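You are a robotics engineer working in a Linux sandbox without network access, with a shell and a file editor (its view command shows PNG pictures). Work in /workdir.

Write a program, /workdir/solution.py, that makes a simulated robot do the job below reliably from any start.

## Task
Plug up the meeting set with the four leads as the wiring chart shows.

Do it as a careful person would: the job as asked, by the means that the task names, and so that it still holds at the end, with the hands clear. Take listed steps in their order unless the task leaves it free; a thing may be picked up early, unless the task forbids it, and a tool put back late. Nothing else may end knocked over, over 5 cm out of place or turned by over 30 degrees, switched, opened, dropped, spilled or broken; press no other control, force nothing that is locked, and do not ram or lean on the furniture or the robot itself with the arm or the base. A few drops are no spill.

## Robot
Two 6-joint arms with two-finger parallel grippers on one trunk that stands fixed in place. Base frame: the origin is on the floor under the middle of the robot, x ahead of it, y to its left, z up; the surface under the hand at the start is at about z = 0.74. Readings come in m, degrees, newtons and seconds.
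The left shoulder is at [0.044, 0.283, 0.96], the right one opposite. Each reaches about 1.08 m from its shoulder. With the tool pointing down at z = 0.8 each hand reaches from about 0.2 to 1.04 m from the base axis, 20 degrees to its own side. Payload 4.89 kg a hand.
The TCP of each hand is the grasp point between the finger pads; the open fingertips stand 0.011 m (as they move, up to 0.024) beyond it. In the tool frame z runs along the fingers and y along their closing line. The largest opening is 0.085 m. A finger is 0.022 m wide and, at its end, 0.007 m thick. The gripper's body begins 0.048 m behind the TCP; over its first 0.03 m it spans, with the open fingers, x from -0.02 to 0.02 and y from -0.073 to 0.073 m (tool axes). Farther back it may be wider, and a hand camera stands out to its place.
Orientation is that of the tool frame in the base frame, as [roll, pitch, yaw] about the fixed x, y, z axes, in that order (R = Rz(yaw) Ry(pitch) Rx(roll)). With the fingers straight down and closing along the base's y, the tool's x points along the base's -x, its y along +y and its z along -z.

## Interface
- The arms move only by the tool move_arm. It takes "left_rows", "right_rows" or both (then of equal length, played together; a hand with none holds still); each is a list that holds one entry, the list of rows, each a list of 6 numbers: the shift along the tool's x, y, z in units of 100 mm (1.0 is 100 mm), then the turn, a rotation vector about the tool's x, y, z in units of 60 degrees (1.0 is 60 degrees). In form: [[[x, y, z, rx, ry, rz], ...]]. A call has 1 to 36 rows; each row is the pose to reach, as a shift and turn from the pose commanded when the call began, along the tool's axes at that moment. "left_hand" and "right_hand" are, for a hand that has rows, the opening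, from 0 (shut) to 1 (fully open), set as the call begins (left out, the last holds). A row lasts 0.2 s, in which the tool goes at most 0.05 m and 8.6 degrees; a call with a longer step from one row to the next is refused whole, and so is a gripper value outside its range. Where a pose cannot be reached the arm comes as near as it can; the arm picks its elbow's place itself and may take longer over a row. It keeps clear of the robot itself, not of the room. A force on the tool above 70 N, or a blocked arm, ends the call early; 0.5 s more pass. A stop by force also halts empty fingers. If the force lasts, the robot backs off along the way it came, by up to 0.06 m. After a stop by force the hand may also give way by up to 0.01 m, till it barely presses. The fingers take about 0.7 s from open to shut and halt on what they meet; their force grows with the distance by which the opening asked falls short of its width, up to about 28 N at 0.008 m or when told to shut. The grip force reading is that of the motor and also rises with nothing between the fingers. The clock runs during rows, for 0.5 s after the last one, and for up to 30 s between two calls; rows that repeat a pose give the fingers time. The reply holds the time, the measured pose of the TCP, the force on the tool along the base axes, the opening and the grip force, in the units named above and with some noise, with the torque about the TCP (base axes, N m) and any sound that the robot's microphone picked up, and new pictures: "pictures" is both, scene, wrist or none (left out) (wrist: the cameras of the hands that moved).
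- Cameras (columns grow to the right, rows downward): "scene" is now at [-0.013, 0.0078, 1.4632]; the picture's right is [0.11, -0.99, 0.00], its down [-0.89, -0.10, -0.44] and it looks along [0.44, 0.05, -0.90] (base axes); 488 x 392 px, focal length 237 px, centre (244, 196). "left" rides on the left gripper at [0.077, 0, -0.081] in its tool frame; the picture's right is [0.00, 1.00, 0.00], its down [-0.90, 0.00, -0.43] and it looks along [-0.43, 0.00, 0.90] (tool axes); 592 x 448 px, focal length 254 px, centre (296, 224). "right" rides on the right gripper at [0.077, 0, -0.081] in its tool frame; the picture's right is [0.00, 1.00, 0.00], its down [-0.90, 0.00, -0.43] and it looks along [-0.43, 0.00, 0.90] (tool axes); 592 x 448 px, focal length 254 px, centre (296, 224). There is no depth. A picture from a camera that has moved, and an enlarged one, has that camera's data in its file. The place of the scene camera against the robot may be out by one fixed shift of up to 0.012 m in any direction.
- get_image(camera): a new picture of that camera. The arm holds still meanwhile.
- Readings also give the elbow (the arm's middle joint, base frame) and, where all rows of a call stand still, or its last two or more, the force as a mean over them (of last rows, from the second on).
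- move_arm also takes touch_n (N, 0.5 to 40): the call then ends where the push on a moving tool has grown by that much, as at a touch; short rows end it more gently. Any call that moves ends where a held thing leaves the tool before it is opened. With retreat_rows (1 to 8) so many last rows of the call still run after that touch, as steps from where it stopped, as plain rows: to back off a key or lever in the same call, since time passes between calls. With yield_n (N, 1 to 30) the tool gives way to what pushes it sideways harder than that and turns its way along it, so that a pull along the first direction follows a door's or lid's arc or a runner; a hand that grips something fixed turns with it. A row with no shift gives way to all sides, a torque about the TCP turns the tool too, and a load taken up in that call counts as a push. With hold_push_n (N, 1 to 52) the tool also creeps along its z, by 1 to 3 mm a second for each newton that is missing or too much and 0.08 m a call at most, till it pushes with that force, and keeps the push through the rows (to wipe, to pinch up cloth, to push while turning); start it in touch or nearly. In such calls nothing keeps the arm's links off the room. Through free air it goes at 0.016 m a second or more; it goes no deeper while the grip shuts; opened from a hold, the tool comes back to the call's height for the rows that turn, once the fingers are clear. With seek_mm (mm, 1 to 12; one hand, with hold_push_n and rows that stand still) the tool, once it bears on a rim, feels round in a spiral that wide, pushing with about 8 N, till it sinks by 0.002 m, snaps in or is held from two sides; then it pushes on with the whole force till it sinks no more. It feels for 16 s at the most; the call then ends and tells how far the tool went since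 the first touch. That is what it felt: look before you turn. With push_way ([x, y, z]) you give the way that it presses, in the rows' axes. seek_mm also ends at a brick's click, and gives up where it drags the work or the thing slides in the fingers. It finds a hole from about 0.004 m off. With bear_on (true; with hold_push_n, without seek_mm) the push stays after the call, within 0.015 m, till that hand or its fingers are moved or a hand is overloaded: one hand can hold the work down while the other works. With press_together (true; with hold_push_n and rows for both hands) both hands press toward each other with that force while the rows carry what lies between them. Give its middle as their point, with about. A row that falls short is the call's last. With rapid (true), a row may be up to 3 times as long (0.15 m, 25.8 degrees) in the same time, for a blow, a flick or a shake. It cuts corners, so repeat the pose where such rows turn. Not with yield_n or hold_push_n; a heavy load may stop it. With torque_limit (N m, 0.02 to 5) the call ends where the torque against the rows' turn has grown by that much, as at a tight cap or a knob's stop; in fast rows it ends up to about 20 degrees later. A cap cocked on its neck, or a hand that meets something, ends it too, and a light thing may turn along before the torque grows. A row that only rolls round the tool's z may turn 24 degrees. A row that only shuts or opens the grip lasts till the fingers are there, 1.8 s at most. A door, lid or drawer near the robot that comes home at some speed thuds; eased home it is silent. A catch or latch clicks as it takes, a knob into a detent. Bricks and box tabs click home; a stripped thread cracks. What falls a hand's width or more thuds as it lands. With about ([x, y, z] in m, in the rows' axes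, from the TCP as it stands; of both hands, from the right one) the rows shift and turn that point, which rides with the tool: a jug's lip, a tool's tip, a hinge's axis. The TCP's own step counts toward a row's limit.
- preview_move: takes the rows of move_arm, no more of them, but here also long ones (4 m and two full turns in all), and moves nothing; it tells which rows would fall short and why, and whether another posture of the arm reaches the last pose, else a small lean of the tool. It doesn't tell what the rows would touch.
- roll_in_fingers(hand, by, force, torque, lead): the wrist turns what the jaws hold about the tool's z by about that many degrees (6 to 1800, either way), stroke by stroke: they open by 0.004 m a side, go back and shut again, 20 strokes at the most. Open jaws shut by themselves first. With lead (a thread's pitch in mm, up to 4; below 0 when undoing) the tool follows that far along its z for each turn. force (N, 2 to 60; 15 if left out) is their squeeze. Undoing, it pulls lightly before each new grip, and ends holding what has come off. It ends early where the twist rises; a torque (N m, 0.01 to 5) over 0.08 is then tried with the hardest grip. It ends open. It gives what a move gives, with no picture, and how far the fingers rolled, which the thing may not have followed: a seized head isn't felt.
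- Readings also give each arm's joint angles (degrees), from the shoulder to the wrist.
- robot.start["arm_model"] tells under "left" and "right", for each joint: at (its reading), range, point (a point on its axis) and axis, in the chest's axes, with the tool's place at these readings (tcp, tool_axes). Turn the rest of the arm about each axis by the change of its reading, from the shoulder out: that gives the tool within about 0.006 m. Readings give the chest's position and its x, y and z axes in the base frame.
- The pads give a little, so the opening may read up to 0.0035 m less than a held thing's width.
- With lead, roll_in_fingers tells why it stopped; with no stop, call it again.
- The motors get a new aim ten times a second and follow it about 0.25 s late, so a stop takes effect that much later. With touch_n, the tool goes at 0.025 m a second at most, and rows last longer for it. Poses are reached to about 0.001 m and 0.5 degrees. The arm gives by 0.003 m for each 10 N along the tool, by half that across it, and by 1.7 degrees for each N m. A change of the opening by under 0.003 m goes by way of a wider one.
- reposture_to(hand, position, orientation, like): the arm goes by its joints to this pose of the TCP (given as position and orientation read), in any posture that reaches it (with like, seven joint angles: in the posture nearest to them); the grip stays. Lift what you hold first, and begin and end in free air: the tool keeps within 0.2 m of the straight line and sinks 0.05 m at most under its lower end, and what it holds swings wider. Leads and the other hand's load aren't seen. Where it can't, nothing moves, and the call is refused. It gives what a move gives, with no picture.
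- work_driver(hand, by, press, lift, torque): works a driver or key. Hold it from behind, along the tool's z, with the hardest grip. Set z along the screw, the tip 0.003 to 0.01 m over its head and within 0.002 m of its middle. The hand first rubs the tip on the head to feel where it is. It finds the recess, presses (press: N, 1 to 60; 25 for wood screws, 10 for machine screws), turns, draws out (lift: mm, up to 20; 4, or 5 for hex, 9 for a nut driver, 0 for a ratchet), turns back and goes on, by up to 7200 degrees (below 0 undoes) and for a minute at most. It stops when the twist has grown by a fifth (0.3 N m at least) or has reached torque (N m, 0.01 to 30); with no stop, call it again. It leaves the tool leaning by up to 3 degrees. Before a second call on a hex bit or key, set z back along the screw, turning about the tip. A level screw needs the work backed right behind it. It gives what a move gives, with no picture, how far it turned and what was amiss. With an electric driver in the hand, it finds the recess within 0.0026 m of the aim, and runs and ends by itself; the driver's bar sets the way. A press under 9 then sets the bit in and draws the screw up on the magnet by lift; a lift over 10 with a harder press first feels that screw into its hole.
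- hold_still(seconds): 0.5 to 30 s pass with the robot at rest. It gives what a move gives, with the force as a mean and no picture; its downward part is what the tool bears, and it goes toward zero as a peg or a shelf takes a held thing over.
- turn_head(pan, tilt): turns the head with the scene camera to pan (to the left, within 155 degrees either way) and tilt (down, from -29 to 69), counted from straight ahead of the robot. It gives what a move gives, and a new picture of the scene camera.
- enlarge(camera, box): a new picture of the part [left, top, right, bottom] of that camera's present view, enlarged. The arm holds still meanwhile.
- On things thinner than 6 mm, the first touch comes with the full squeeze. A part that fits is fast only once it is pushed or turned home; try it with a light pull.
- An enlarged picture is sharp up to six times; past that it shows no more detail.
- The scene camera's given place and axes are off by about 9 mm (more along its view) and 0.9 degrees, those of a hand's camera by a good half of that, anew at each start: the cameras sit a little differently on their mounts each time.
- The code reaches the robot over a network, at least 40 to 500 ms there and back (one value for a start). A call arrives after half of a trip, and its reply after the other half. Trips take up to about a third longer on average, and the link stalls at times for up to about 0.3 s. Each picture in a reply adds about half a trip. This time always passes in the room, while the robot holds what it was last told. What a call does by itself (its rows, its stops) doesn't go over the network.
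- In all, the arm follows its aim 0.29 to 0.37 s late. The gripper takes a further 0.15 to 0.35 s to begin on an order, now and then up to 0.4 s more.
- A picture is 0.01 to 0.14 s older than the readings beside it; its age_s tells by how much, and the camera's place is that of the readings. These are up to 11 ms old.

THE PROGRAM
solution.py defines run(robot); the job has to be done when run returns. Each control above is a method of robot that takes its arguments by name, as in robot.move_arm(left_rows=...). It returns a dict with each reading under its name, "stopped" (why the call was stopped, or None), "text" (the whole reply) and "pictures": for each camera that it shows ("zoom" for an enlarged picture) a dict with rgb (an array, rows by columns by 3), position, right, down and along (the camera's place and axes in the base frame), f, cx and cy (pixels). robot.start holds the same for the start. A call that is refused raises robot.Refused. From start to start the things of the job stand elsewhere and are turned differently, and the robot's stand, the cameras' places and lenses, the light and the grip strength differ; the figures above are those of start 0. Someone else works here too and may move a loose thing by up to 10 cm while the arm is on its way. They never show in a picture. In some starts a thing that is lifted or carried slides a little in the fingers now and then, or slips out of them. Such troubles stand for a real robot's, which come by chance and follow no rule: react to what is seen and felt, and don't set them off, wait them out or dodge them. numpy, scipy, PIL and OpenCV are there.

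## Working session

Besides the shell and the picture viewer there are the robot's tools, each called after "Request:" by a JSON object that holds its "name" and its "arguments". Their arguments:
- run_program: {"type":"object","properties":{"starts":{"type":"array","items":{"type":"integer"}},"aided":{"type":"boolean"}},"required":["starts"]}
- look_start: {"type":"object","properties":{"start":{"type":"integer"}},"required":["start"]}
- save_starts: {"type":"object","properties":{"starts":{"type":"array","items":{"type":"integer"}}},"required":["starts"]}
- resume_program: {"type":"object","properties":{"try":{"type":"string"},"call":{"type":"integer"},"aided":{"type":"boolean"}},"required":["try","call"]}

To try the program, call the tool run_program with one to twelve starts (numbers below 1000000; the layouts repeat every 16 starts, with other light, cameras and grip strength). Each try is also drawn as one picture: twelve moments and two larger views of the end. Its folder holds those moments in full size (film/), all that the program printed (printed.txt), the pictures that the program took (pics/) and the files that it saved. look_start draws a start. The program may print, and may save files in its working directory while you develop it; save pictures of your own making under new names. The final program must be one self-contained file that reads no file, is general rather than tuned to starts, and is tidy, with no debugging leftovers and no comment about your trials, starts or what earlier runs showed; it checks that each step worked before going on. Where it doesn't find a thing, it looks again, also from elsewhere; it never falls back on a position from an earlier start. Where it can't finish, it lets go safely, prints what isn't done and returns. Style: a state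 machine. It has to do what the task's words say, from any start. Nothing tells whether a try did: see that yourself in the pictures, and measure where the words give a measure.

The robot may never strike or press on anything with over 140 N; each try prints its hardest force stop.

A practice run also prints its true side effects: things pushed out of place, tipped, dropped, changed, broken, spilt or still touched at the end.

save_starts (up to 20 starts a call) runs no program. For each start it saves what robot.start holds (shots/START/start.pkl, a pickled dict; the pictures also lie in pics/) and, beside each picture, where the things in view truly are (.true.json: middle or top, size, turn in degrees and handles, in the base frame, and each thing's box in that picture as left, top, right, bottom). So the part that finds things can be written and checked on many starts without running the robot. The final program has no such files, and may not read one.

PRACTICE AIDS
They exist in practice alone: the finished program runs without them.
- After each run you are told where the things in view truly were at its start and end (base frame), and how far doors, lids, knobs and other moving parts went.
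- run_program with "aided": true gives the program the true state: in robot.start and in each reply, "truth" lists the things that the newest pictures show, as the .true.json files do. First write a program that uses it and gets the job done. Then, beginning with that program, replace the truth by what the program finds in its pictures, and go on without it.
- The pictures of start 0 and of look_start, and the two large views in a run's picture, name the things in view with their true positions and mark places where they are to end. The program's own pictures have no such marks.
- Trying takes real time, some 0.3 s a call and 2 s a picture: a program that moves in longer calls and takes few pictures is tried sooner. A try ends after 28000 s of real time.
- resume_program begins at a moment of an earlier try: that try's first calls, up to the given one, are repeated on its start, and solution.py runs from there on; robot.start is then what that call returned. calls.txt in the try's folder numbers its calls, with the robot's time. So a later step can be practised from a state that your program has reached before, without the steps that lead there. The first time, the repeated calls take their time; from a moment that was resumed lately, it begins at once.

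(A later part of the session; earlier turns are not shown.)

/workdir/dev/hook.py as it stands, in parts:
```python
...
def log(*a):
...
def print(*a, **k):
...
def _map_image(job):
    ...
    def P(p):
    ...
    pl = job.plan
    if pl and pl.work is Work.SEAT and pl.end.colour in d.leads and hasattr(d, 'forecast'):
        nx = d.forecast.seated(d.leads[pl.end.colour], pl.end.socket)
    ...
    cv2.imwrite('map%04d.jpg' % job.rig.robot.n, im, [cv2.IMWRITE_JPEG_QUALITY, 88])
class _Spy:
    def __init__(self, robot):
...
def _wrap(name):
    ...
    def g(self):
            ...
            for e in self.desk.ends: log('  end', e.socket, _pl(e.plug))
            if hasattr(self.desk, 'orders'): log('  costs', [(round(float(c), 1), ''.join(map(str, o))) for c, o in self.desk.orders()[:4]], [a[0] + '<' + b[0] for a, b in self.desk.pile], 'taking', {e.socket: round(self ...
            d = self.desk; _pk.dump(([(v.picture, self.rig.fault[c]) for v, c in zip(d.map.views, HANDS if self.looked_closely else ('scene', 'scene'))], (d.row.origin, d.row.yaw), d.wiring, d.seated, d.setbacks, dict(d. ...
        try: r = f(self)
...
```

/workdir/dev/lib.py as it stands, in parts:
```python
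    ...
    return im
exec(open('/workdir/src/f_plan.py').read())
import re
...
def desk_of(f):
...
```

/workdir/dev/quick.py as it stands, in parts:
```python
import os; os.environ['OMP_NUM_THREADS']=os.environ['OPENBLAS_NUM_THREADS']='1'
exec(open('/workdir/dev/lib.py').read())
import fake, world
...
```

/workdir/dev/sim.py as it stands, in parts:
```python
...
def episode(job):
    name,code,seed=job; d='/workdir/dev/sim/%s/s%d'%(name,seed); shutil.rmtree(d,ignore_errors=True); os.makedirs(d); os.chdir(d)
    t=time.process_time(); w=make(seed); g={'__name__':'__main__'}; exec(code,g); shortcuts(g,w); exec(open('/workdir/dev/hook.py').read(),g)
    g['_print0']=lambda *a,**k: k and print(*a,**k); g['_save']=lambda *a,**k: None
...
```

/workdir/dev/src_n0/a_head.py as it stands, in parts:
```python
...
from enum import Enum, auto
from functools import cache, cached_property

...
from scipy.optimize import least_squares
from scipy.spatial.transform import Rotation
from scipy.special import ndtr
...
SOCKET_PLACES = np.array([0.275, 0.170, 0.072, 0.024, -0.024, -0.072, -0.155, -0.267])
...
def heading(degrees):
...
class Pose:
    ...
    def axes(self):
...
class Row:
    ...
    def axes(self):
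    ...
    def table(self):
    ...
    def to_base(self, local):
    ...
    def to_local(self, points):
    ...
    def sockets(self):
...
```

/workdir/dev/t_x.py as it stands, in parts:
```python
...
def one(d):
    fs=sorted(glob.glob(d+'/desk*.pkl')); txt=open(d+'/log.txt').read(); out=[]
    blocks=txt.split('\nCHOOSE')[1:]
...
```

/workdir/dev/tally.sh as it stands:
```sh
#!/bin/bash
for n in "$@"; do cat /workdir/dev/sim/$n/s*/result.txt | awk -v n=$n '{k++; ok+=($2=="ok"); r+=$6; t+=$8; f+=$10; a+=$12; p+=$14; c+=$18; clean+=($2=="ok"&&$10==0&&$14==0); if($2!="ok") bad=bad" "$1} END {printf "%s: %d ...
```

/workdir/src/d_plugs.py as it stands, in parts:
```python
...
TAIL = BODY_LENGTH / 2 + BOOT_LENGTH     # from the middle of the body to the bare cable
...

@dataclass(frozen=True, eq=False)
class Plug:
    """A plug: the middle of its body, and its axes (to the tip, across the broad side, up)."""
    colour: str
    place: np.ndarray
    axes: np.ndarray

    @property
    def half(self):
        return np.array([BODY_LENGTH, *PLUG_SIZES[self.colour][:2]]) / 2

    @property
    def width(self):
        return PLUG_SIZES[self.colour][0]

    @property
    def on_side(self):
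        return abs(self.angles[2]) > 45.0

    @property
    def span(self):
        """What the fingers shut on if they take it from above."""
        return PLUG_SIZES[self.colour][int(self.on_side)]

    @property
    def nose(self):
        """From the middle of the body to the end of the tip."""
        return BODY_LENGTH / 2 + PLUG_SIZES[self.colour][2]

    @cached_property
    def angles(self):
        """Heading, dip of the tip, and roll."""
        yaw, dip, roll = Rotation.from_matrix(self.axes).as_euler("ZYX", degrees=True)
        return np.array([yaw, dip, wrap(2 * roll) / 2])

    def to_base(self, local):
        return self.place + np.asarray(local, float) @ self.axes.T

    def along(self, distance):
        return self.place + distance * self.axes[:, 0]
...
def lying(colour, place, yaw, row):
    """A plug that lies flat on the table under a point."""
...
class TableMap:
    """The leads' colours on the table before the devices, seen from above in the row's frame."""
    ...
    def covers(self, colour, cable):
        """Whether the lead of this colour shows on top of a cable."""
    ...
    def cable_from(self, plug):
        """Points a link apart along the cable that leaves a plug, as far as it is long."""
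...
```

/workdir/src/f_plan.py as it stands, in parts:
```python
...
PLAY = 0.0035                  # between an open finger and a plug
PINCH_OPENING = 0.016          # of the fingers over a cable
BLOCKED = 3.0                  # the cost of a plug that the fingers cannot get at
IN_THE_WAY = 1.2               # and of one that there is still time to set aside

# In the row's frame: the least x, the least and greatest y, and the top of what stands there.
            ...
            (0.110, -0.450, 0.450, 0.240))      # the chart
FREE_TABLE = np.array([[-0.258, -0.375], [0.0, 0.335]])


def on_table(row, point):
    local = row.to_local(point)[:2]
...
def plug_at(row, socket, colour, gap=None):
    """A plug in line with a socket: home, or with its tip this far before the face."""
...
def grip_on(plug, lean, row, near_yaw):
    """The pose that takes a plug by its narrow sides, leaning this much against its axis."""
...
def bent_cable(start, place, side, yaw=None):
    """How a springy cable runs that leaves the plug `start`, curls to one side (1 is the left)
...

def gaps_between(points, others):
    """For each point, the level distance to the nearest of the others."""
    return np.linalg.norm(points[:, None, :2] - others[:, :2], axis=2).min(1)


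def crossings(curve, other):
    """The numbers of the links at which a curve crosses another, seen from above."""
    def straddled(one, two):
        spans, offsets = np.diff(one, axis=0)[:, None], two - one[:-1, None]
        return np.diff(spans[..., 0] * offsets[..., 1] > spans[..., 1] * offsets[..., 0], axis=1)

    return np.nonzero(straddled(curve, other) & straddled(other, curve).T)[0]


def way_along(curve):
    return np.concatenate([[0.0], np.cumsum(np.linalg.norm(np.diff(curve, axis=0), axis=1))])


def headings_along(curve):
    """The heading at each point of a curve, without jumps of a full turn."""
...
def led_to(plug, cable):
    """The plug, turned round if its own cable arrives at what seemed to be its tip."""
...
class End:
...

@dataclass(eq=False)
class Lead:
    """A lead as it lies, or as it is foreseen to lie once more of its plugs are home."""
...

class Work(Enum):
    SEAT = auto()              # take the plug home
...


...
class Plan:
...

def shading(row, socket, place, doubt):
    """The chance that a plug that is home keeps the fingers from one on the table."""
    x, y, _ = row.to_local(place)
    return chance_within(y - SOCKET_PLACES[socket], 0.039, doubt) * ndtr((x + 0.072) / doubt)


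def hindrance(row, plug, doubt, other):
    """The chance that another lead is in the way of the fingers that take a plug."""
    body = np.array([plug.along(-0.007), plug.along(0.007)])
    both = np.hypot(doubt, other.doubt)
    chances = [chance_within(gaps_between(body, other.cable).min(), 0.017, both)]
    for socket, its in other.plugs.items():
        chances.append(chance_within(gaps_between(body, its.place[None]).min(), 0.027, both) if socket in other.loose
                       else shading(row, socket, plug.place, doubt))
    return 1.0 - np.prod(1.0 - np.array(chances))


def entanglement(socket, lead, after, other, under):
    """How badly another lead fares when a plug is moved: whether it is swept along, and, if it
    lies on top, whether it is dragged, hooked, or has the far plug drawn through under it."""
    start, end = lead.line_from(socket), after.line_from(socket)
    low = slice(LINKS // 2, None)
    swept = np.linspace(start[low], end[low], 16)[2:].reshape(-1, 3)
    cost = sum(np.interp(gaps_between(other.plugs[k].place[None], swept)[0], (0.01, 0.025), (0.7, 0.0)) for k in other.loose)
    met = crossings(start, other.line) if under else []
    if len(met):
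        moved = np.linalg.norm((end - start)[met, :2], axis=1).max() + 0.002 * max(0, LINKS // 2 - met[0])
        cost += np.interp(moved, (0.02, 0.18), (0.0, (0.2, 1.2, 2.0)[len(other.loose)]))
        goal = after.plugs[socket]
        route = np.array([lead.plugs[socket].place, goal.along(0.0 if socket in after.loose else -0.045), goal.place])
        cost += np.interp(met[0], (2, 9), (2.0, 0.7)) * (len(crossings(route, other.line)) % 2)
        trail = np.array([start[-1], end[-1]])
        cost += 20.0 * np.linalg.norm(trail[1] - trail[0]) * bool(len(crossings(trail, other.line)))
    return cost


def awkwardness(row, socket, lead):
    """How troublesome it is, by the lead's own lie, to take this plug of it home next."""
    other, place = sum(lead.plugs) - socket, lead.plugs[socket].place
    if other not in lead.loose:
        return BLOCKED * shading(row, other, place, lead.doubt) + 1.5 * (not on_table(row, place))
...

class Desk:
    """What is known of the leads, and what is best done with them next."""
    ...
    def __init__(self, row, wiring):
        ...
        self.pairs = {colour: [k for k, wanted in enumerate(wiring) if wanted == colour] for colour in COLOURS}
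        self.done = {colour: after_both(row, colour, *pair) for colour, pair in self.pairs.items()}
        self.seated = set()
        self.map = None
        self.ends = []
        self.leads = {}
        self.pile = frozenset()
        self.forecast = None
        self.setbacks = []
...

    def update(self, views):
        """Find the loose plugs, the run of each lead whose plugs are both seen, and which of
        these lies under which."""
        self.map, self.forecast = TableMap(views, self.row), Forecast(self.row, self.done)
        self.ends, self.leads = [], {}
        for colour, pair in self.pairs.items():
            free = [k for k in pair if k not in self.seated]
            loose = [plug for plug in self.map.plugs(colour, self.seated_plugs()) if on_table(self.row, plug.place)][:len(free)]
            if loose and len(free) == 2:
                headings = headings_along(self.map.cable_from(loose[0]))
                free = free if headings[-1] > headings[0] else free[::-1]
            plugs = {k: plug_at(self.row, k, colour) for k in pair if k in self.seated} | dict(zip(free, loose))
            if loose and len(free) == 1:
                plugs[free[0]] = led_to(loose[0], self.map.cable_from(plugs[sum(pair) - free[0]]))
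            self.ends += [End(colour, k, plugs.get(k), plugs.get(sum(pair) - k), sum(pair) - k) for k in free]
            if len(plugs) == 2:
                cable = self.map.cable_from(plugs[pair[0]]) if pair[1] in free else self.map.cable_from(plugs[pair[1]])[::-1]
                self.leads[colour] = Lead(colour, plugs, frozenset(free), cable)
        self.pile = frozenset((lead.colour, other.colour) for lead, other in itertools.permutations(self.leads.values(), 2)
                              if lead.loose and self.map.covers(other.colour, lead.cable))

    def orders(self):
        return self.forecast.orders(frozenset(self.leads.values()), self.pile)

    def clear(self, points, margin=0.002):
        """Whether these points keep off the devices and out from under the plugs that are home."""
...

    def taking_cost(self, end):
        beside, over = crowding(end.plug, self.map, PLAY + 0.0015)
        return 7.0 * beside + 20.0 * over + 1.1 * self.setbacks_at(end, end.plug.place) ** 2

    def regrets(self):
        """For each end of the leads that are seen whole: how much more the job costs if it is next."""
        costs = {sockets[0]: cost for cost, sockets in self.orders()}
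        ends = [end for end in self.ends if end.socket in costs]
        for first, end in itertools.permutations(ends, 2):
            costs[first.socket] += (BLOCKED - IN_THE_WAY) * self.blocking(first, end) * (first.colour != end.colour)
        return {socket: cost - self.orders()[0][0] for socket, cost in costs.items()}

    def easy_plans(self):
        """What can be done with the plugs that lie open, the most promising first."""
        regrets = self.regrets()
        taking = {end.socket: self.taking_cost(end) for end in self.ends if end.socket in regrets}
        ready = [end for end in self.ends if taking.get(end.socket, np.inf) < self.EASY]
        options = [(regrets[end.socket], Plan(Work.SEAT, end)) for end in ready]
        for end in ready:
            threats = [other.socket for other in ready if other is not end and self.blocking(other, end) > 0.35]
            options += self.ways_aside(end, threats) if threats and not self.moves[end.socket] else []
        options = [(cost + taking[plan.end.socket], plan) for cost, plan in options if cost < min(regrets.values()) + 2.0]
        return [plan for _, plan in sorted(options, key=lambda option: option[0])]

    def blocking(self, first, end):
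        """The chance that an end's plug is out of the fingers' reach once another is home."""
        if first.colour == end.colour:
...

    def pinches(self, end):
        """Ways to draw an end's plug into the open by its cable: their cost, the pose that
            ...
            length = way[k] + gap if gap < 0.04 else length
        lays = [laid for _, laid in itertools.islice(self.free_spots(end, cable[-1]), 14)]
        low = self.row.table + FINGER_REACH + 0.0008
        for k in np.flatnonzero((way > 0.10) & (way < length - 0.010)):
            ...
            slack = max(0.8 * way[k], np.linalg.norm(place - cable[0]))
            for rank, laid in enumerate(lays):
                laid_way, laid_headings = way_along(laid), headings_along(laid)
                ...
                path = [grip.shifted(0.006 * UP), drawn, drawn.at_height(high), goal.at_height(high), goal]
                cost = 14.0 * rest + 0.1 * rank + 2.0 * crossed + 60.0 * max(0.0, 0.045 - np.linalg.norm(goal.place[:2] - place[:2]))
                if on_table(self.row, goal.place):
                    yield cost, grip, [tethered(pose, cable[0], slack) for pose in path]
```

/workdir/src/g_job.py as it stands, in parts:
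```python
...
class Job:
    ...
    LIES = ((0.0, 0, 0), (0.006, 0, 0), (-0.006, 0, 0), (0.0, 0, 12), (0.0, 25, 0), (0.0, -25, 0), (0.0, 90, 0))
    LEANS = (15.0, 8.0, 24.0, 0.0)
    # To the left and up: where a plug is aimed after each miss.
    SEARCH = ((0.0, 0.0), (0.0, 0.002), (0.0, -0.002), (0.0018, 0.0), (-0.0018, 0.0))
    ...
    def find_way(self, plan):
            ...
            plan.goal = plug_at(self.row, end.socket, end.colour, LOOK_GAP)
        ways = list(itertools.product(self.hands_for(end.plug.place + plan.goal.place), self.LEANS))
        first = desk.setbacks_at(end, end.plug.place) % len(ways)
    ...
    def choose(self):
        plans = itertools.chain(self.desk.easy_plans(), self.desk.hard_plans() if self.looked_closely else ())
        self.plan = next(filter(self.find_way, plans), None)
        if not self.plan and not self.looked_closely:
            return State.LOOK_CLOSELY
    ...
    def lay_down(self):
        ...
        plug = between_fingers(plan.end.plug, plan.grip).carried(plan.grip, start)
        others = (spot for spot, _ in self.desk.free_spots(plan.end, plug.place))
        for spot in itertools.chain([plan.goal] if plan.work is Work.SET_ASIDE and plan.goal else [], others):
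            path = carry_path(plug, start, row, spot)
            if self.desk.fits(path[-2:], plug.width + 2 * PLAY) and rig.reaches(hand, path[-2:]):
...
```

View /workdir/dev/m.png

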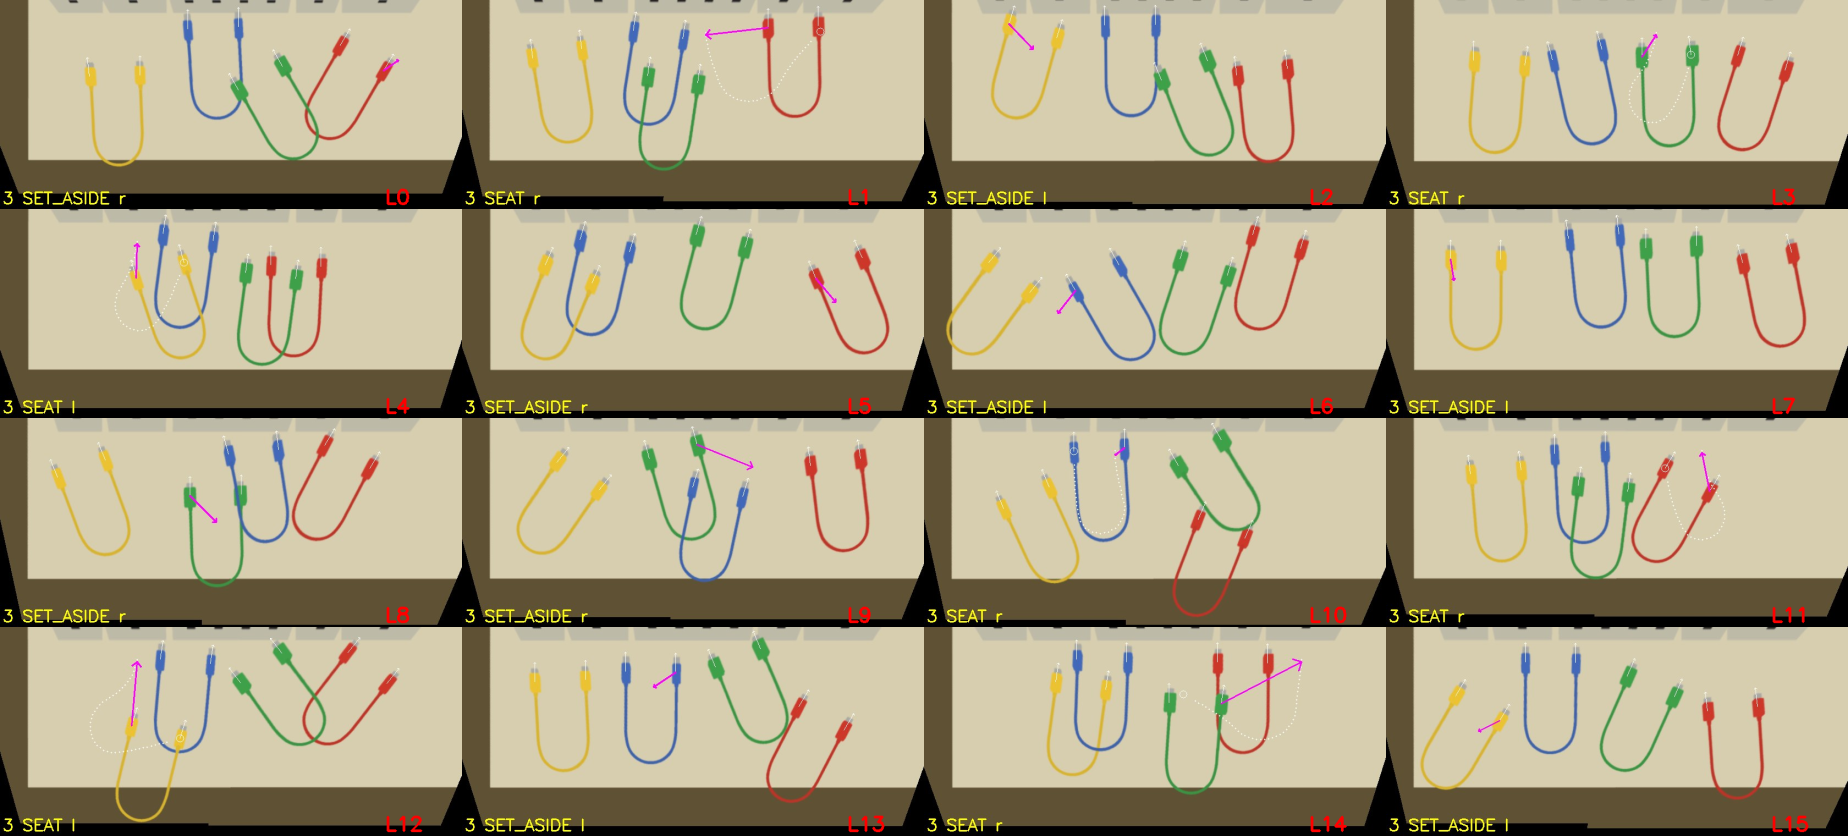

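```bash
cd /workdir && cp -r src dev/src_v30 && python3 - <<'E'
import re
p='src/f_plan.py'; s=open(p).read()
def cut(s,a,b,new):
    i=s.index(a); j=s.index(b,i) if b else len(s)
    return s[:i]+new+s[j:]
s=s.replace('''BLOCKED = 3.0                  # the cost of a plug that the fingers cannot get at
IN_THE_WAY = 1.2               # and of one that there is still time to set aside
''','''BLOCKED = 3.0                  # the cost of a plug that the fingers cannot get at
''')
s=s.replace('''FREE_TABLE = np.array([[-0.258, -0.375], [0.0, 0.335]])
''','''FREE_TABLE = np.array([[-0.258, -0.375], [0.0, 0.335]])
# In the row's frame: where a plug may be laid aside.
SPOTS = [(x, y) for x, first in ((-0.070, -0.33), (-0.105, -0.315), (-0.145, -0.33)) for y in np.arange(first, 0.31, 0.03)]
''')
s=cut(s,'def gaps_between','def way_along','''def gaps_between(points, others):
    """For each point, the level distance to the nearest of the others."""
    return cdist(points[..., :2].reshape(-1, 2), others[:, :2]).min(1).reshape(points.shape[:-1])


def crossings(curve, others):
    """For each of the other curves, which links of a curve cross it, seen from above."""
    def straddled(one, two):
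        spans, offsets = np.diff(one, axis=-2)[..., None, :], two[..., None, :, :] - one[..., :-1, None, :]
        return np.diff(spans[..., 0] * offsets[..., 1] > spans[..., 1] * offsets[..., 0], axis=-1)

    return np.any(straddled(curve, others) & straddled(others, curve).swapaxes(-1, -2), axis=-1)


''')
s=cut(s,'@dataclass(eq=False)\nclass Lead','class Work','''@dataclass(frozen=True, eq=False)
class Lie:
    """A lead as it lies, or as it is foreseen to lie once its plugs have been moved."""
    plugs: dict                # by socket
    loose: frozenset           # the sockets whose plugs are not home
    cable: np.ndarray          # from its left plug to its right one
    doubt: float = 0.004       # how far it may lie from there

    def other(self, socket):
        return sum(self.plugs) - socket

    def line_from(self, socket):
        """Points along the whole lead, from the tip of one plug to that of the other."""
        first, last = self.plugs[socket], self.plugs[self.other(socket)]
        cable = self.cable if socket == min(self.plugs) else self.cable[::-1]
        return np.vstack([first.along(first.nose), cable[1::2], last.along(last.nose)])[:, :2]


@dataclass(frozen=True)
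class Move:
    """One plug is taken home or laid aside."""
    socket: int
    before: Lie
    after: Lie

    @property
    def plug(self):
        return self.before.plugs[self.socket]

    @property
    def goal(self):
        return self.after.plugs[self.socket]

    @property
    def aside(self):
        return self.socket in self.after.loose


''')
s=cut(s,'def shading','class Desk','''def shading(row, socket, place, doubt):
    """The chance that a plug that is home keeps the fingers from one on the table."""
    x, y, _ = row.to_local(place)
    return chance_within(y - SOCKET_PLACES[socket], 0.039, doubt) * ndtr((x + 0.072) / doubt)


class Outlook:
    """The lies that one lead can be given on its way home, the present one first, and the moves
    between them, each after those that can follow it."""

    def __init__(self, row, colour, now):
        self.row, self.colour, self.now, self.sockets = row, colour, now, sorted(now.plugs)
        self.homes = {socket: plug_at(row, socket, colour) for socket in self.sockets}
        left, right = self.homes.values()
        self.done = Lie(self.homes, frozenset(), bent_cable(left, right.place, -1, row.yaw)[0], 0.008) if now.loose else now
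        self.laid, self.hindrance = cache(self.laid), cache(self.hindrance)
        self.moves = list(dict.fromkeys(self.moves_from(now, True)))
        self.lies = list(dict.fromkeys([now, *(move.after for move in self.moves)]))
        self.cables = np.array([lie.cable for lie in self.lies])
        self.lines = np.array([lie.line_from(self.sockets[0]) for lie in self.lies])
        self.places = np.array([[lie.plugs[k].place for k in self.sockets] for lie in self.lies])
        self.loose = np.array([[k in lie.loose for k in self.sockets] for lie in self.lies])
        self.doubts = np.array([lie.doubt for lie in self.lies])

    def moves_from(self, lie, may_lay_aside):
        for socket in lie.loose:
            after = self.seated(lie, socket)
            yield from self.moves_from(after, may_lay_aside)
            yield Move(socket, lie, after)
        for socket in lie.loose if may_lay_aside else ():
            other = lie.other(socket)
            anchor = self.row.to_local(lie.plugs[other].place)
            partner, reach = (lie.plugs[other], 0.19) if other in lie.loose else (self.homes[other], 0.235)
            for x, y in SPOTS:
                if (y - anchor[1]) * np.sign(other - socket) > 0.05 and np.hypot(x - anchor[0], y - anchor[1]) < reach:
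                    after = self.laid(socket, round(x, 3), round(y, 3), partner, 0.008)
                    yield from self.moves_from(after, False)
                    yield Move(socket, lie, after)

    def laid(self, socket, x, y, partner, doubt):
        """The lie with one plug on the table at a place in the row's frame."""
        other, place = self.now.other(socket), self.row.to_base([x, y, 0.0])
        side = np.sign(other - socket)
        cable, yaw = bent_cable(partner, place, side)
        loose = frozenset([socket] if partner is self.homes[other] else self.sockets)
        return Lie({socket: lying(self.colour, place, yaw, self.row), other: partner}, loose, cable[::-side], doubt)

    def seated(self, lie, socket):
        """The lie once this plug is home. The cable draws a far partner along."""
        other, home = lie.other(socket), self.homes[socket]
        if other not in lie.loose:
            return self.done
        gap = (lie.plugs[other].place - home.place) @ self.row.axes
        drawn = np.interp(np.linalg.norm(gap), (0.19, 0.24), (0.0, 1.0))
        drawn = drawn if lie.plugs[other] is self.now.plugs[other] else round(drawn)
        landing = [0.5 * gap[0] - 0.037, 0.215 * np.sign(socket - other), gap[2]]
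        x, y, _ = np.round(self.row.to_local(home.place) + gap + drawn * (landing - gap), 3)
        return self.laid(other, x, y, home, 0.008 + 0.014 * drawn)

    def awkwardness(self, move):
        """How troublesome a move is by the lead's own lie."""
        lie, place, other = move.before, move.plug.place, move.before.other(move.socket)
        gap = (lie.plugs[other].place - move.goal.place) @ self.row.axes[:, 1] * np.sign(move.socket - other)
        cost = 1.5 * (not on_table(self.row, place))
        if other not in lie.loose:
            cost += BLOCKED * shading(self.row, other, place, lie.doubt)
        if move.aside:
            return cost + 0.7 + 2.0 * np.linalg.norm(move.goal.place - place) + 15.0 * max(0.0, 0.085 - gap)
        return cost + (other in lie.loose) * np.interp(gap, (0.0, 0.06, 0.11, 0.27, 0.36), (2.5, 0.6, 0.0, 0.0, 1.2))

    def hindrance(self, plug, doubt):
        """For each lie, the chance that it is in the way of the fingers that take another lead's plug."""
        body = np.array([plug.along(-0.007), plug.along(0.007)])
        both = np.hypot(doubt, self.doubts)
        by_cable = chance_within(gaps_between(self.cables, body).min(1), 0.017, both)
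        by_plugs = np.where(self.loose, chance_within(gaps_between(self.places, body), 0.027, both[:, None]),
                            shading(self.row, self.sockets, plug.place, doubt))
        return 1.0 - (1.0 - by_cable) * np.prod(1.0 - by_plugs, axis=1)

    def entanglement(self, move, covered):
        """For each lie, how badly it fares in another lead's move: whether its plugs are swept
        along and, where it lies on these links of that lead, whether it is dragged, hooked, or has
        the far plug drawn through under it. Leads that belong apart must never be hooked."""
        start, end = move.before.line_from(move.socket), move.after.line_from(move.socket)
        half, loose = len(start) // 2, self.loose.sum(1)
        apart = min(move.after.plugs) > self.sockets[1] or max(move.after.plugs) < self.sockets[0]
        sweep = np.linspace(start[half:], end[half:], 14)[2:].reshape(-1, 2)
        swept = np.sum(self.loose * np.interp(gaps_between(self.places, sweep), (0.01, 0.025), (0.3, 0.0)), axis=1)
        shifts = np.linalg.norm(end - start, axis=1) + np.interp(np.arange(len(start)), (0, half), (0.06, 0.0))
        dragged = np.array([0.2, 1.2, 2.0])[loose] * np.interp(np.max(covered * shifts[1:], axis=1), (0.0, 0.18), (0.3, 1.0))
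        route = np.array([move.plug.place, move.goal.along(0.0 if move.aside else -0.045), move.goal.place])[:, :2]
        hooked = crossings(route, self.lines).any(1) * (4.0 if apart else np.interp(covered.argmax(1), (1, 5), (2.0, 0.7)))
        snagged = crossings(np.array([start[-1], end[-1]]), self.lines)[:, 0] * min(1.5, 20.0 * shifts[-1])
        return swept + 0.15 * (loose == 1) + covered.any(1) * (dragged + hooked + snagged) * (2.0 if apart else 1.0)


class Forecast:
    """The least cost of the rest of the job, for every way in which the leads can come to lie.
    `pile` holds the pairs of colours whose first now lies under its second. `seen` gives, for the
    plugs that now lie loose, the cost of taking them, and `moved` how often each has been moved."""

    def __init__(self, outlooks, pile, seen, moved):
        self.outlooks, self.pile, self.moved = outlooks, pile, moved
        self.covered, self.stir = cache(self.covered), cache(self.stir)
        steps = {outlook: [(outlook.lies.index(move.before), outlook.lies.index(move.after), self.costs(outlook, move, seen))
                           for move in outlook.moves] for outlook in outlooks}
        self.rest = np.full([len(outlook.lies) for outlook in outlooks], np.inf, np.float32)
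        self.rest[tuple(outlook.lies.index(outlook.done) for outlook in outlooks)] = 0.0
        for outlook in outlooks * 4:
            for before, after, costs in steps[outlook]:
                self.rest[before] = np.minimum(self.rest[before], self.rest[after] + reduce(np.add.outer, costs))
            self.rest = np.moveaxis(self.rest, 0, -1).copy()

    def others(self, outlook):
        k = self.outlooks.index(outlook)
        return self.outlooks[k + 1:] + self.outlooks[:k]

    def covered(self, outlook, lie, socket, other):
        """For each lie of another lead, the links of this one that it lies on. Of two leads that
        have both been moved, one that is half home counts as the later and so the upper."""
        on_top = (other.loose.sum(1) == 1) | (lie is outlook.now or len(lie.loose) > 1)
        on_top[0] = (outlook.colour, other.colour) in self.pile
        return crossings(lie.line_from(socket), other.lines) & on_top[:, None]

    def stir(self, outlook, move):
        """The cost of a move once the plug is in the fingers: the lead's own part, and then that
        of each other lead by its lie."""
        return [outlook.awkwardness(move) + 0.7 * move.aside * self.moved[move.socket],
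                *(other.entanglement(move, self.covered(outlook, move.before, move.socket, other))
                  + (1.5 * other.hindrance(move.goal, 0.002) if move.aside else 0.0) for other in self.others(outlook))]

    def costs(self, outlook, move, seen):
        """The same with the taking of the plug. What no other lead explains of its seen cost stays."""
        taking = [BLOCKED * other.hindrance(move.plug, move.before.doubt) for other in self.others(outlook)]
        stays = max(0.0, min(BLOCKED, seen.get(move.plug, 0.0)) - sum(costs[0] for costs in taking))
        return [np.float32(one + two) for one, two in zip([stays, *taking], self.stir(outlook, move))]

    def first_moves(self, socket):
        """The moves that a plug can make now, each with the cost of all that follows once it is
        in the fingers; the cheapest first."""
        found = []
        for outlook in self.outlooks:
            for move in outlook.moves:
                if move.before is outlook.now and move.socket == socket:
                    own, *others = self.stir(outlook, move)
                    state = tuple(each.lies.index(move.after) if each is outlook else 0 for each in self.outlooks)
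                    found.append((own + sum(costs[0] for costs in others) + self.rest[state], move))
        return sorted(found, key=lambda item: item[0])


''')
s=s.replace('''        self.done = {colour: after_both(row, colour, *pair) for colour, pair in self.pairs.items()}
''','')
s=s.replace('''        self.leads = {}
        self.pile = frozenset()
''','')
s=cut(s,'    def update(self','    def clear(','''    def update(self, views):
        """Find the loose plugs, the run of each lead and which lies under which, and look ahead."""
        self.map, self.ends, lies = TableMap(views, self.row), [], {}
        for colour, pair in self.pairs.items():
            free = [k for k in pair if k not in self.seated]
            loose = [plug for plug in self.map.plugs(colour, self.seated_plugs()) if on_table(self.row, plug.place)][:len(free)]
            if loose and len(free) == 2:
                headings = headings_along(self.map.cable_from(loose[0]))
                free = free if headings[-1] > headings[0] else free[::-1]
            plugs = {k: plug_at(self.row, k, colour) for k in pair if k in self.seated} | dict(zip(free, loose))
            if plugs:
                first = next(iter(plugs))
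                last, cable = sum(pair) - first, self.map.cable_from(plugs[first])
                if loose and len(free) == 1:
                    plugs[last] = led_to(loose[0], cable)
                self.ends += [End(colour, k, plugs.get(k), plugs.get(sum(pair) - k), sum(pair) - k) for k in free]
                yaw = headings_along(cable)[-1]
                plugs.setdefault(last, lying(colour, cable[-1] + TAIL * heading(yaw), yaw, self.row))
                lies[colour] = Lie(plugs, frozenset(free), cable[::np.sign(last - first)])
        pile = {(colour, other) for colour, other in itertools.permutations(lies, 2) if self.map.covers(other, lies[colour].cable)}
        seen = {lies[end.colour].plugs[end.socket]: self.taking_cost(end) for end in self.ends}
        self.forecast = Forecast([Outlook(self.row, colour, lie) for colour, lie in lies.items()], pile, seen, self.moves)

''')
s=cut(s,'    def taking_cost(','    def pinches(','''    def taking_cost(self, end):
        if not end.plug:
            return np.inf
        beside, over = crowding(end.plug, self.map, PLAY + 0.0015)
        fits = any(self.fits([grip_on(end.plug, lean, self.row, 0.0)], end.plug.width + 2 * PLAY) for lean in LEANS)
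        return 7.0 * beside + 20.0 * over + BLOCKED * (not fits) + 1.1 * self.setbacks_at(end, end.plug.place) ** 2

    def plans(self, easy_only):
        """What can be done next, the most promising first. Easy plans take a plug that lies open
        and are not much worse than the best that there may be."""
        options, best = [], np.inf
        for end in self.ends:
            taking, moves = self.taking_cost(end), self.forecast.first_moves(end.socket)
            best = min(best, min(taking, BLOCKED) + moves[0][0])
            if taking < (self.EASY if easy_only else np.inf):
                options += [(1.3 * taking + cost, Plan(Work.SET_ASIDE if move.aside else Work.SEAT, end, goal=move.goal))
                            for cost, move in moves]
            if end.partner and not easy_only:
                options += [(cost, Plan(Work.FREE, end, grip, path)) for cost, grip, path in self.pinches(end, moves)]
        return [plan for cost, plan in sorted(options, key=lambda option: option[0]) if cost < best + 1.5 or not easy_only]

    def spots(self, end):
        """Places to lay an end's plug on, the best first."""
        return [move.goal for _, move in self.forecast.first_moves(end.socket) if move.aside]

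''')
s=s.replace('def pinches(self, end):','def pinches(self, end, moves):')
s=s.replace('''        lays = [laid for _, laid in itertools.islice(self.free_spots(end, cable[-1]), 14)]
''','''        lays = [(cost, move.after.cable[::-end.outward]) for cost, move in moves if move.aside]
''')
s=s.replace('for rank, laid in enumerate(lays):','for cost, laid in lays:')
s=s.replace('''                cost = 14.0 * rest + 0.1 * rank + 2.0 * crossed + 60.0 * max(0.0, 0.045 - np.linalg.norm(goal.place[:2] - place[:2]))
''','''                cost += 1.0 + 14.0 * rest + 2.0 * crossed + 60.0 * max(0.0, 0.045 - np.linalg.norm(goal.place[:2] - place[:2]))
''')
s=s.replace('''PINCH_OPENING = 0.016 ''','''LEANS = (15.0, 8.0, 24.0, 0.0) # at which a plug is taken, the best first
PINCH_OPENING = 0.016 ''')
open(p,'w').write(s)
p='src/a_head.py'; s=open(p).read()
s=s.replace('from functools import cache, cached_property','from functools import cache, cached_property, reduce').replace('from scipy.spatial.transform','from scipy.spatial.distance import cdist\nfrom scipy.spatial.transform')
open(p,'w').write(s)
p='src/g_job.py'; s=open(p).read()
s=s.replace('    LEANS = (15.0, 8.0, 24.0, 0.0)\n','').replace('self.LEANS','LEANS')
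s=s.replace('''        plans = itertools.chain(self.desk.easy_plans(), self.desk.hard_plans() if self.looked_closely else ())
        self.plan = next(filter(self.find_way, plans), None)
''','''        self.plan = next(filter(self.find_way, self.desk.plans(easy_only=not self.looked_closely)), None)
''')
s=s.replace('''        others = (spot for spot, _ in self.desk.free_spots(plan.end, plug.place))
        for spot in itertools.chain([plan.goal] if plan.work is Work.SET_ASIDE and plan.goal else [], others):
''','''        chosen = [plan.goal] if plan.work is Work.SET_ASIDE and plan.goal else []
        for spot in chosen + self.desk.spots(plan.end):
''')
open(p,'w').write(s)
p='dev/hook.py'; s=open(p).read()
s=cut(s,"    if pl and pl.work is Work.SEAT and pl.end.colour in d.leads","    if pl:\n",'''    if pl and pl.work is not Work.FREE and hasattr(d.forecast, 'first_moves'):
        nx = next(m.after for _, m in d.forecast.first_moves(pl.end.socket) if (m.goal is pl.goal if pl.work is Work.SET_ASIDE else not m.aside))
        for p in nx.cable: cv2.circle(im, P(p), 1, (255, 255, 255), -1)
        for k in nx.loose: cv2.circle(im, P(nx.plugs[k].place), 7, (255, 255, 255), 1)
''')
s=cut(s,"            if hasattr(self.desk, 'orders')","            d = self.desk; _pk","            if hasattr(self.desk.forecast, 'first_moves'): log(_story(self.desk))\n")
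s=s.replace("class _Spy:",'''def _mv(d, m): return '%d' % m.socket + ('>(%d,%d)' % tuple(np.round(d.row.to_local(m.goal.place)[:2] * 1000)) if m.aside else '')
def _story(d):
    F = d.forecast; seen = {F.outlooks[[o.colour for o in F.outlooks].index(e.colour)].now.plugs[e.socket]: d.taking_cost(e) for e in d.ends}
    state = [0] * len(F.outlooks); out = []
    for _ in range(16):
        opts = []
        for a, o in enumerate(F.outlooks):
            for m in o.moves:
                if m.before is o.lies[state[a]]:
                    own, *c = F.costs(o, m, seen); st = list(state); st[a] = o.lies.index(m.after)
                    cost = own + sum(x[state[F.outlooks.index(b)]] for x, b in zip(c, F.others(o)))
                    opts.append((cost + F.rest[tuple(st)], cost, st, m))
        if not opts: break
        _, cost, state, m = min(opts, key=lambda x: x[0]); out.append('%s:%.1f' % (_mv(d, m), cost))
    first = sorted((c, _mv(d, m), d.taking_cost(e)) for e in d.ends for k, (c, m) in enumerate(F.first_moves(e.socket)) if k == 0 or not m.aside)
    return '  story %s = %.1f  pile %s\\n  first %s' % (' '.join(out), F.rest[(0,) * len(state)], sorted(a[0] + '<' + b[0] for a, b in F.pile), '  '.join('%s %.1f+%.1f' % (n, c, t) for c, n, t in first[:9]))
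class _Spy:''')
open('dev/hook2.py','w').write(s)
E
cp dev/hook.py dev/hook_v30.py; mv dev/hook2.py dev/hook.py
cat > dev/t_plan.py <<'E'
import os; os.environ['OMP_NUM_THREADS']=os.environ['OPENBLAS_NUM_THREADS']='1'
exec(open('/workdir/dev/lib.py').read())
h=open('/workdir/dev/hook.py').read(); exec(h[h.index('def _mv'):h.index('class _Spy')])
for f in sys.argv[1:]:
    if not f.endswith('.pkl'): f=sorted(glob.glob(f+'/desk*.pkl'))[0]
    t=time.process_time(); d=desk_of(f); t=time.process_time()-t
    print(f[-30:],'%.1fs'%t,d.forecast.rest.shape,[len(o.moves) for o in d.forecast.outlooks]); print(_story(d))
E
ls runs | tail -30; python3 dev/t_plan.py $(ls -d runs/030_*)
```

```text
027_start26
027_start27
027_start28
027_start29
027_start30
027_start31
028_start40
028_start41
028_start42
028_start43
028_start44
028_start45
028_start46
028_start47
029_start32
029_start33
029_start34
029_start35
029_start36
029_start37
029_start38
029_start39
030_start56
030_start57
030_start58
030_start59
030_start60
030_start61
030_start62
030_start63
runs/030_start56/desk0022.pkl 12.2s (80, 70, 75, 79) [165, 136, 156, 163]
  story 3>(-105,165):0.9 0:1.8 2:0.1 7>(-105,-105):0.9 5:1.5 4:0.2 6:0.5 7:0.1 1:3.2 3:0.0 = 9.2  pile ['g<b']
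  first 3>(-105,165) 9.2+0.0  0 9.5+0.0  1>(-145,300) 9.7+0.0  6>(-70,-270) 10.0+0.0  4>(-105,-165) 10.0+0.0  2 10.6+0.0  1 10.8+0.0  3 13.3+0.0  5>(-145,150) 14.4+0.0
runs/030_start57/desk0022.pkl 11.3s (83, 69, 74, 77) [172, 147, 149, 159]
  story 0:1.4 2>(-145,90):2.6 7>(-105,-105):1.1 5:1.6 2:0.2 4:0.2 6:0.5 7:0.1 3:1.9 1:1.8 = 11.5  pile ['g<b']
  first 0 11.3+0.0  3>(-70,150) 11.6+0.0  4>(-70,-210) 12.2+0.0  6>(-70,-300) 12.2+0.0  1>(-70,240) 12.3+0.0  2>(-70,-120) 12.8+0.0  2 14.0+0.0  1 15.0+0.0  7 15.9+0.0
runs/030_start58/desk0022.pkl 8.4s (68, 72, 66, 67) [153, 146, 149, 149]
  story 2:0.4 3>(-145,90):1.1 0:0.3 5:0.9 7:0.5 1:0.4 3:0.1 6:0.5 4:0.1 = 4.3  pile []
  first 7 3.1+3.0  2 4.3+0.0  5 4.3+0.0  4>(-145,-30) 4.4+0.7  3>(-145,90) 4.9+0.0  0>(-70,150) 5.1+0.0  0 5.5+0.0  1>(-105,285) 6.1+0.0  6>(-70,-210) 6.4+1.5
runs/030_start59/desk0022.pkl 10.0s (72, 72, 71, 78) [157, 148, 160, 162]
  story 4>(-145,-60):0.9 7:1.3 5:0.8 2:1.1 3:0.2 1:0.7 0:0.8 4:0.1 6:0.1 = 5.9  pile ['b<g']
  first 4>(-145,-60) 5.9+0.0  5>(-70,60) 6.5+0.0  1>(-70,270) 6.6+0.0  3>(-70,180) 6.6+0.0  7>(-105,-15) 6.6+0.0  6 7.2+0.0  4 7.3+0.0  7 7.4+0.0  5 9.5+0.0
runs/030_start60/desk0022.pkl 9.4s (71, 68, 75, 71) [156, 154, 150, 153]
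  story 1>(-105,195):0.8 7:0.0 5:0.0 0:1.8 2:0.0 3:0.1 1:0.0 6:3.4 4:0.1 = 6.3  pile ['b<y', 'r<g']
  first 1>(-105,195) 6.3+0.0  7 6.3+0.0  3>(-145,0) 6.8+0.0  5>(-70,0) 7.0+0.0  2 7.1+0.0  3 7.3+0.0  1 7.7+0.0  4>(-105,-195) 8.3+3.0  0>(-70,150) 8.3+0.0
runs/030_start61/desk0022.pkl 9.6s (71, 70, 74, 66) [156, 142, 151, 146]
  story 2:0.9 3:0.2 1:0.7 0:0.5 5:1.6 4:0.2 7:0.2 6:1.4 = 5.7  pile ['g<r']
  first 2 5.7+0.0  5 5.7+0.0  6>(-145,-270) 5.8+0.0  4>(-145,-210) 5.9+0.3  3 6.2+0.0  0>(-70,120) 6.3+0.0  1>(-105,285) 6.4+0.0  4 7.0+0.3  7>(-70,-180) 7.1+0.0
runs/030_start62/desk0022.pkl 13.2s (66, 70, 72, 72) [145, 160, 157, 160]
  story 7:2.1 5:0.1 3>(-145,0):2.6 0:0.0 2:0.0 3:0.1 1:0.0 4:1.2 6:0.0 = 6.1  pile ['y<b']
  first 7 4.0+1.6  4>(-70,-150) 6.2+0.0  2 6.3+0.0  3>(-145,0) 6.4+0.0  0 6.6+0.0  5>(-145,-30) 6.6+0.0  5 6.7+0.0  4 7.7+0.0  6>(-105,-195) 8.3+0.0
runs/030_start63/desk0022.pkl 13.7s (64, 70, 75, 72) [145, 140, 158, 158]
  story 5:1.4 4:0.2 6:0.6 7:0.2 3:0.0 1>(-145,120):1.0 0>(-105,225):1.4 1:0.0 2:0.6 0:0.0 = 5.3  pile []
  first 5 5.3+0.0  3 5.3+0.0  2 5.4+0.0  0>(-105,135) 5.7+0.0  6>(-105,-255) 6.0+0.0  4>(-105,-165) 6.1+0.0  7>(-105,-105) 6.1+0.0  1>(-105,285) 6.2+0.0  4 6.6+0.0
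```

```bash
cd /workdir && cat > dev/t_prof.py <<'E'
import os; os.environ['OMP_NUM_THREADS']=os.environ['OPENBLAS_NUM_THREADS']='1'
exec(open('/workdir/dev/lib.py').read())
import cProfile,pstats
cProfile.run("d=desk_of(sys.argv[1])",'/tmp/prof'); pstats.Stats('/tmp/prof').sort_stats('cumtime').print_stats(22)
for o in d.forecast.outlooks: print(o.colour, Counter((len(l.loose),round(l.doubt,3)) for l in o.lies))
E
python3 dev/t_prof.py runs/030_start57/desk0022.pkl | cut -c1-150; nproc; free -g
```

```text
Tue Dec 22 03:35:17 2026    /tmp/prof

         918647 function calls (916843 primitive calls) in 12.739 seconds

   Ordered by: cumulative time
   List reduced from 466 to 22 due to restriction <22>

   ncalls  tottime  percall  cumtime  percall filename:lineno(function)
        1    0.000    0.000   12.743   12.743 {built-in method builtins.exec}
        1    0.000    0.000   12.743   12.743 <string>:1(<module>)
        1    0.000    0.000   12.743   12.743 <string>:47(desk_of)
        1    0.002    0.002   12.740   12.740 <string>:418(update)
        1    1.823    1.823   10.035   10.035 <string>:352(__init__)
      627    0.033    0.000    5.425    0.009 <string>:382(costs)
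      627    0.009    0.000    4.862    0.008 <string>:375(stir)
     2508    0.023    0.000    4.792    0.002 <string>:379(<genexpr>)
     4959    0.092    0.000    3.325    0.001 <string>:106(crossings)
     9918    2.691    0.000    3.078    0.000 <string>:108(straddled)
     1197    0.022    0.000    2.369    0.002 <string>:368(covered)
     1881    0.175    0.000    1.989    0.001 <string>:330(entanglement)
      196    1.607    0.008    1.607    0.008 {method 'copy' of 'numpy.ndarray' objects}
     2508    1.069    0.000    1.069    0.000 {built-in method _functools.reduce}
     5115    0.028    0.000    0.965    0.000 <string>:101(gaps_between)
        4    0.121    0.030    0.961    0.240 <string>:638(plugs)
        4    0.001    0.000    0.960    0.240 <string>:261(__init__)
      496    0.140    0.000    0.940    0.002 <string>:621(at)
       10    0.002    0.000    0.932    0.093 {built-in method fromkeys}
     1617    0.048    0.000    0.930    0.001 <string>:321(hindrance)
 2504/764    0.017    0.000    0.928    0.001 <string>:275(moves_from)
      295    0.008    0.000    0.869    0.003 <string>:290(laid)


blue Counter({(1, 0.008): 48, (2, 0.008): 28, (1, np.float64(0.022)): 5, (2, 0.004): 1, (0, 0.008): 1})
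yellow Counter({(1, 0.008): 41, (2, 0.008): 22, (1, 0.022): 3, (2, 0.004): 1, (0, 0.008): 1, (1, np.float64(0.017)): 1})
red Counter({(1, 0.008): 47, (2, 0.008): 21, (1, np.float64(0.022)): 4, (2, 0.004): 1, (0, 0.008): 1})
green Counter({(1, 0.008): 46, (2, 0.008): 25, (1, np.float64(0.022)): 4, (2, 0.004): 1, (0, 0.008): 1})
2
               total        used        free      shared  buff/cache   available
Mem:               3           0           3           0           0           3
Swap:              0           0           0
```

```bash
cd /workdir && python3 - <<'E'
p='src/f_plan.py'; s=open(p).read()
def sub(a,b):
    global s
    assert s.count(a)==1,(a,s.count(a)); s=s.replace(a,b)
sub('''        spans, offsets = np.diff(one, axis=-2)[..., None, :], two[..., None, :, :] - one[..., :-1, None, :]
        return np.diff(spans[..., 0] * offsets[..., 1] > spans[..., 1] * offsets[..., 0], axis=-1)
''','''        normals = np.diff(one, axis=-2) @ [[0.0, 1.0], [-1.0, 0.0]]
        return np.diff(normals @ two.swapaxes(-1, -2) > np.sum(normals * one[..., 1:, :], axis=-1, keepdims=True))
''')
sub("((-0.070, -0.33), (-0.105, -0.315), (-0.145, -0.33)) for y in np.arange(first, 0.31, 0.03)]","((-0.070, -0.32), (-0.105, -0.30), (-0.145, -0.32)) for y in np.arange(first, 0.31, 0.04)]")
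sub("outlooks * 4:","outlooks * 5:")
open(p,'w').write(s)
E
python3 dev/t_plan.py $(ls -d runs/030_*) | cut -c1-220
```

```text
runs/030_start56/desk0022.pkl 8.4s (57, 52, 61, 63) [115, 100, 125, 129]
  story 3>(-105,140):0.9 0:1.9 2:0.1 7>(-105,-100):0.9 5:1.6 4:0.2 6:0.5 7:0.0 1:2.3 3:0.9 = 9.3  pile ['g<b']
  first 3>(-105,140) 9.3+0.0  0 9.6+0.0  6>(-70,-280) 10.1+0.0  4>(-70,-160) 10.1+0.0  1>(-105,300) 10.6+0.0  2 10.6+0.0  1 10.8+0.0  3 13.3+0.0  5>(-145,40) 16.1+0.0
runs/030_start57/desk0022.pkl 5.5s (61, 54, 58, 60) [125, 114, 114, 120]
  story 0>(-105,100):1.1 7:1.3 5>(-70,-120):1.1 2:1.8 5:0.2 3:0.2 1:0.5 0:0.0 4:2.1 6:2.1 = 10.3  pile ['g<b']
  first 0>(-105,100) 10.1+0.0  6>(-105,-300) 10.6+0.0  4>(-70,-200) 10.6+0.0  1>(-70,280) 11.1+0.0  3>(-145,160) 11.1+0.0  0 11.4+0.0  2>(-145,-160) 12.9+0.0  2 14.1+0.0  1 15.3+0.0
runs/030_start58/desk0022.pkl 4.3s (53, 54, 51, 52) [117, 108, 113, 112]
  story 2:0.4 3:0.2 0:1.1 1:1.6 5:0.9 7:0.5 6:0.5 4:0.1 = 5.2  pile []
  first 7 4.0+3.0  2 5.2+0.0  5 5.2+0.0  4>(-145,-40) 5.3+0.7  0>(-70,120) 5.4+0.0  0 5.5+0.0  1>(-145,280) 6.0+0.0  3>(-105,180) 6.1+0.0  3 6.7+0.0
runs/030_start59/desk0022.pkl 5.3s (56, 57, 56, 62) [120, 115, 124, 128]
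  story 4>(-145,-80):0.8 7:1.3 5:0.6 2:1.1 3:0.2 1:0.7 0:0.8 4:0.5 6:0.1 = 6.1  pile ['b<g']
  first 4>(-145,-80) 6.1+0.0  5>(-105,60) 6.7+0.0  1>(-70,280) 6.8+0.0  7>(-105,-20) 6.9+0.0  3>(-105,180) 6.9+0.0  7 7.3+0.0  4 7.3+0.0  6 7.4+0.0  5 9.5+0.0
runs/030_start60/desk0022.pkl 4.9s (52, 54, 57, 57) [112, 120, 113, 121]
  story 1>(-105,180):0.8 7:0.0 5:0.0 0:1.8 2:0.0 3:0.1 1:0.0 6:3.4 4:0.1 = 6.3  pile ['b<y', 'r<g']
  first 1>(-105,180) 6.3+0.0  7 6.3+0.0  3>(-145,0) 6.8+0.0  5>(-70,0) 7.0+0.0  2 7.1+0.0  3 7.3+0.0  1 7.7+0.0  0>(-70,160) 8.5+0.0  4>(-145,-200) 8.7+3.0
runs/030_start61/desk0022.pkl 4.5s (53, 54, 59, 52) [115, 108, 117, 112]
  story 2:0.9 3:0.2 1:0.7 0:0.5 5:1.6 4:0.2 7:0.2 6:1.4 = 5.7  pile ['g<r']
  first 2 5.7+0.0  5 5.7+0.0  6>(-145,-280) 5.7+0.0  4>(-145,-200) 5.9+0.3  3 6.2+0.0  0>(-70,120) 6.3+0.0  1>(-70,280) 6.4+0.0  4 7.1+0.3  7>(-70,-160) 7.3+0.0
runs/030_start62/desk0022.pkl 4.9s (55, 55, 52, 57) [119, 123, 110, 123]
  story 7:2.1 5:0.1 3>(-145,0):2.6 0:0.0 2:0.0 3:0.1 1:0.0 4:1.2 6:0.0 = 6.1  pile ['y<b']
  first 7 4.0+1.6  2 6.3+0.0  3>(-145,0) 6.4+0.0  5>(-145,0) 6.6+0.0  4>(-145,-80) 6.7+0.0  0 6.7+0.0  5 7.1+0.0  4 7.8+0.0  1>(-70,200) 8.5+0.0
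runs/030_start63/desk0022.pkl 4.7s (48, 54, 61, 55) [106, 108, 127, 117]
  story 5:1.4 4:0.2 6:0.6 7:0.2 3:0.0 1>(-145,120):1.0 0>(-105,220):1.4 1:0.0 2:0.6 0:0.0 = 5.3  pile []
  first 5 5.3+0.0  3 5.3+0.0  2 5.4+0.0  0>(-105,180) 5.7+0.0  6>(-105,-260) 6.0+0.0  4>(-145,-160) 6.1+0.0  1>(-105,300) 6.2+0.0  7>(-105,-100) 6.3+0.0  4 6.6+0.0
```

```bash
cd /workdir && rm -rf dev/src_p0 && cp -r src dev/src_p0 && (python3 dev/sim.py p0 dev/src_p0 9 25 0:9 10:16 41 > /tmp/p0.log 2>&1; sort -n /tmp/p0.log; dev/tally.sh p0)
```

```text
Still running in the background as job /tmp/bash_jobs.1000/c4864df98e8f (pid 9333).
```

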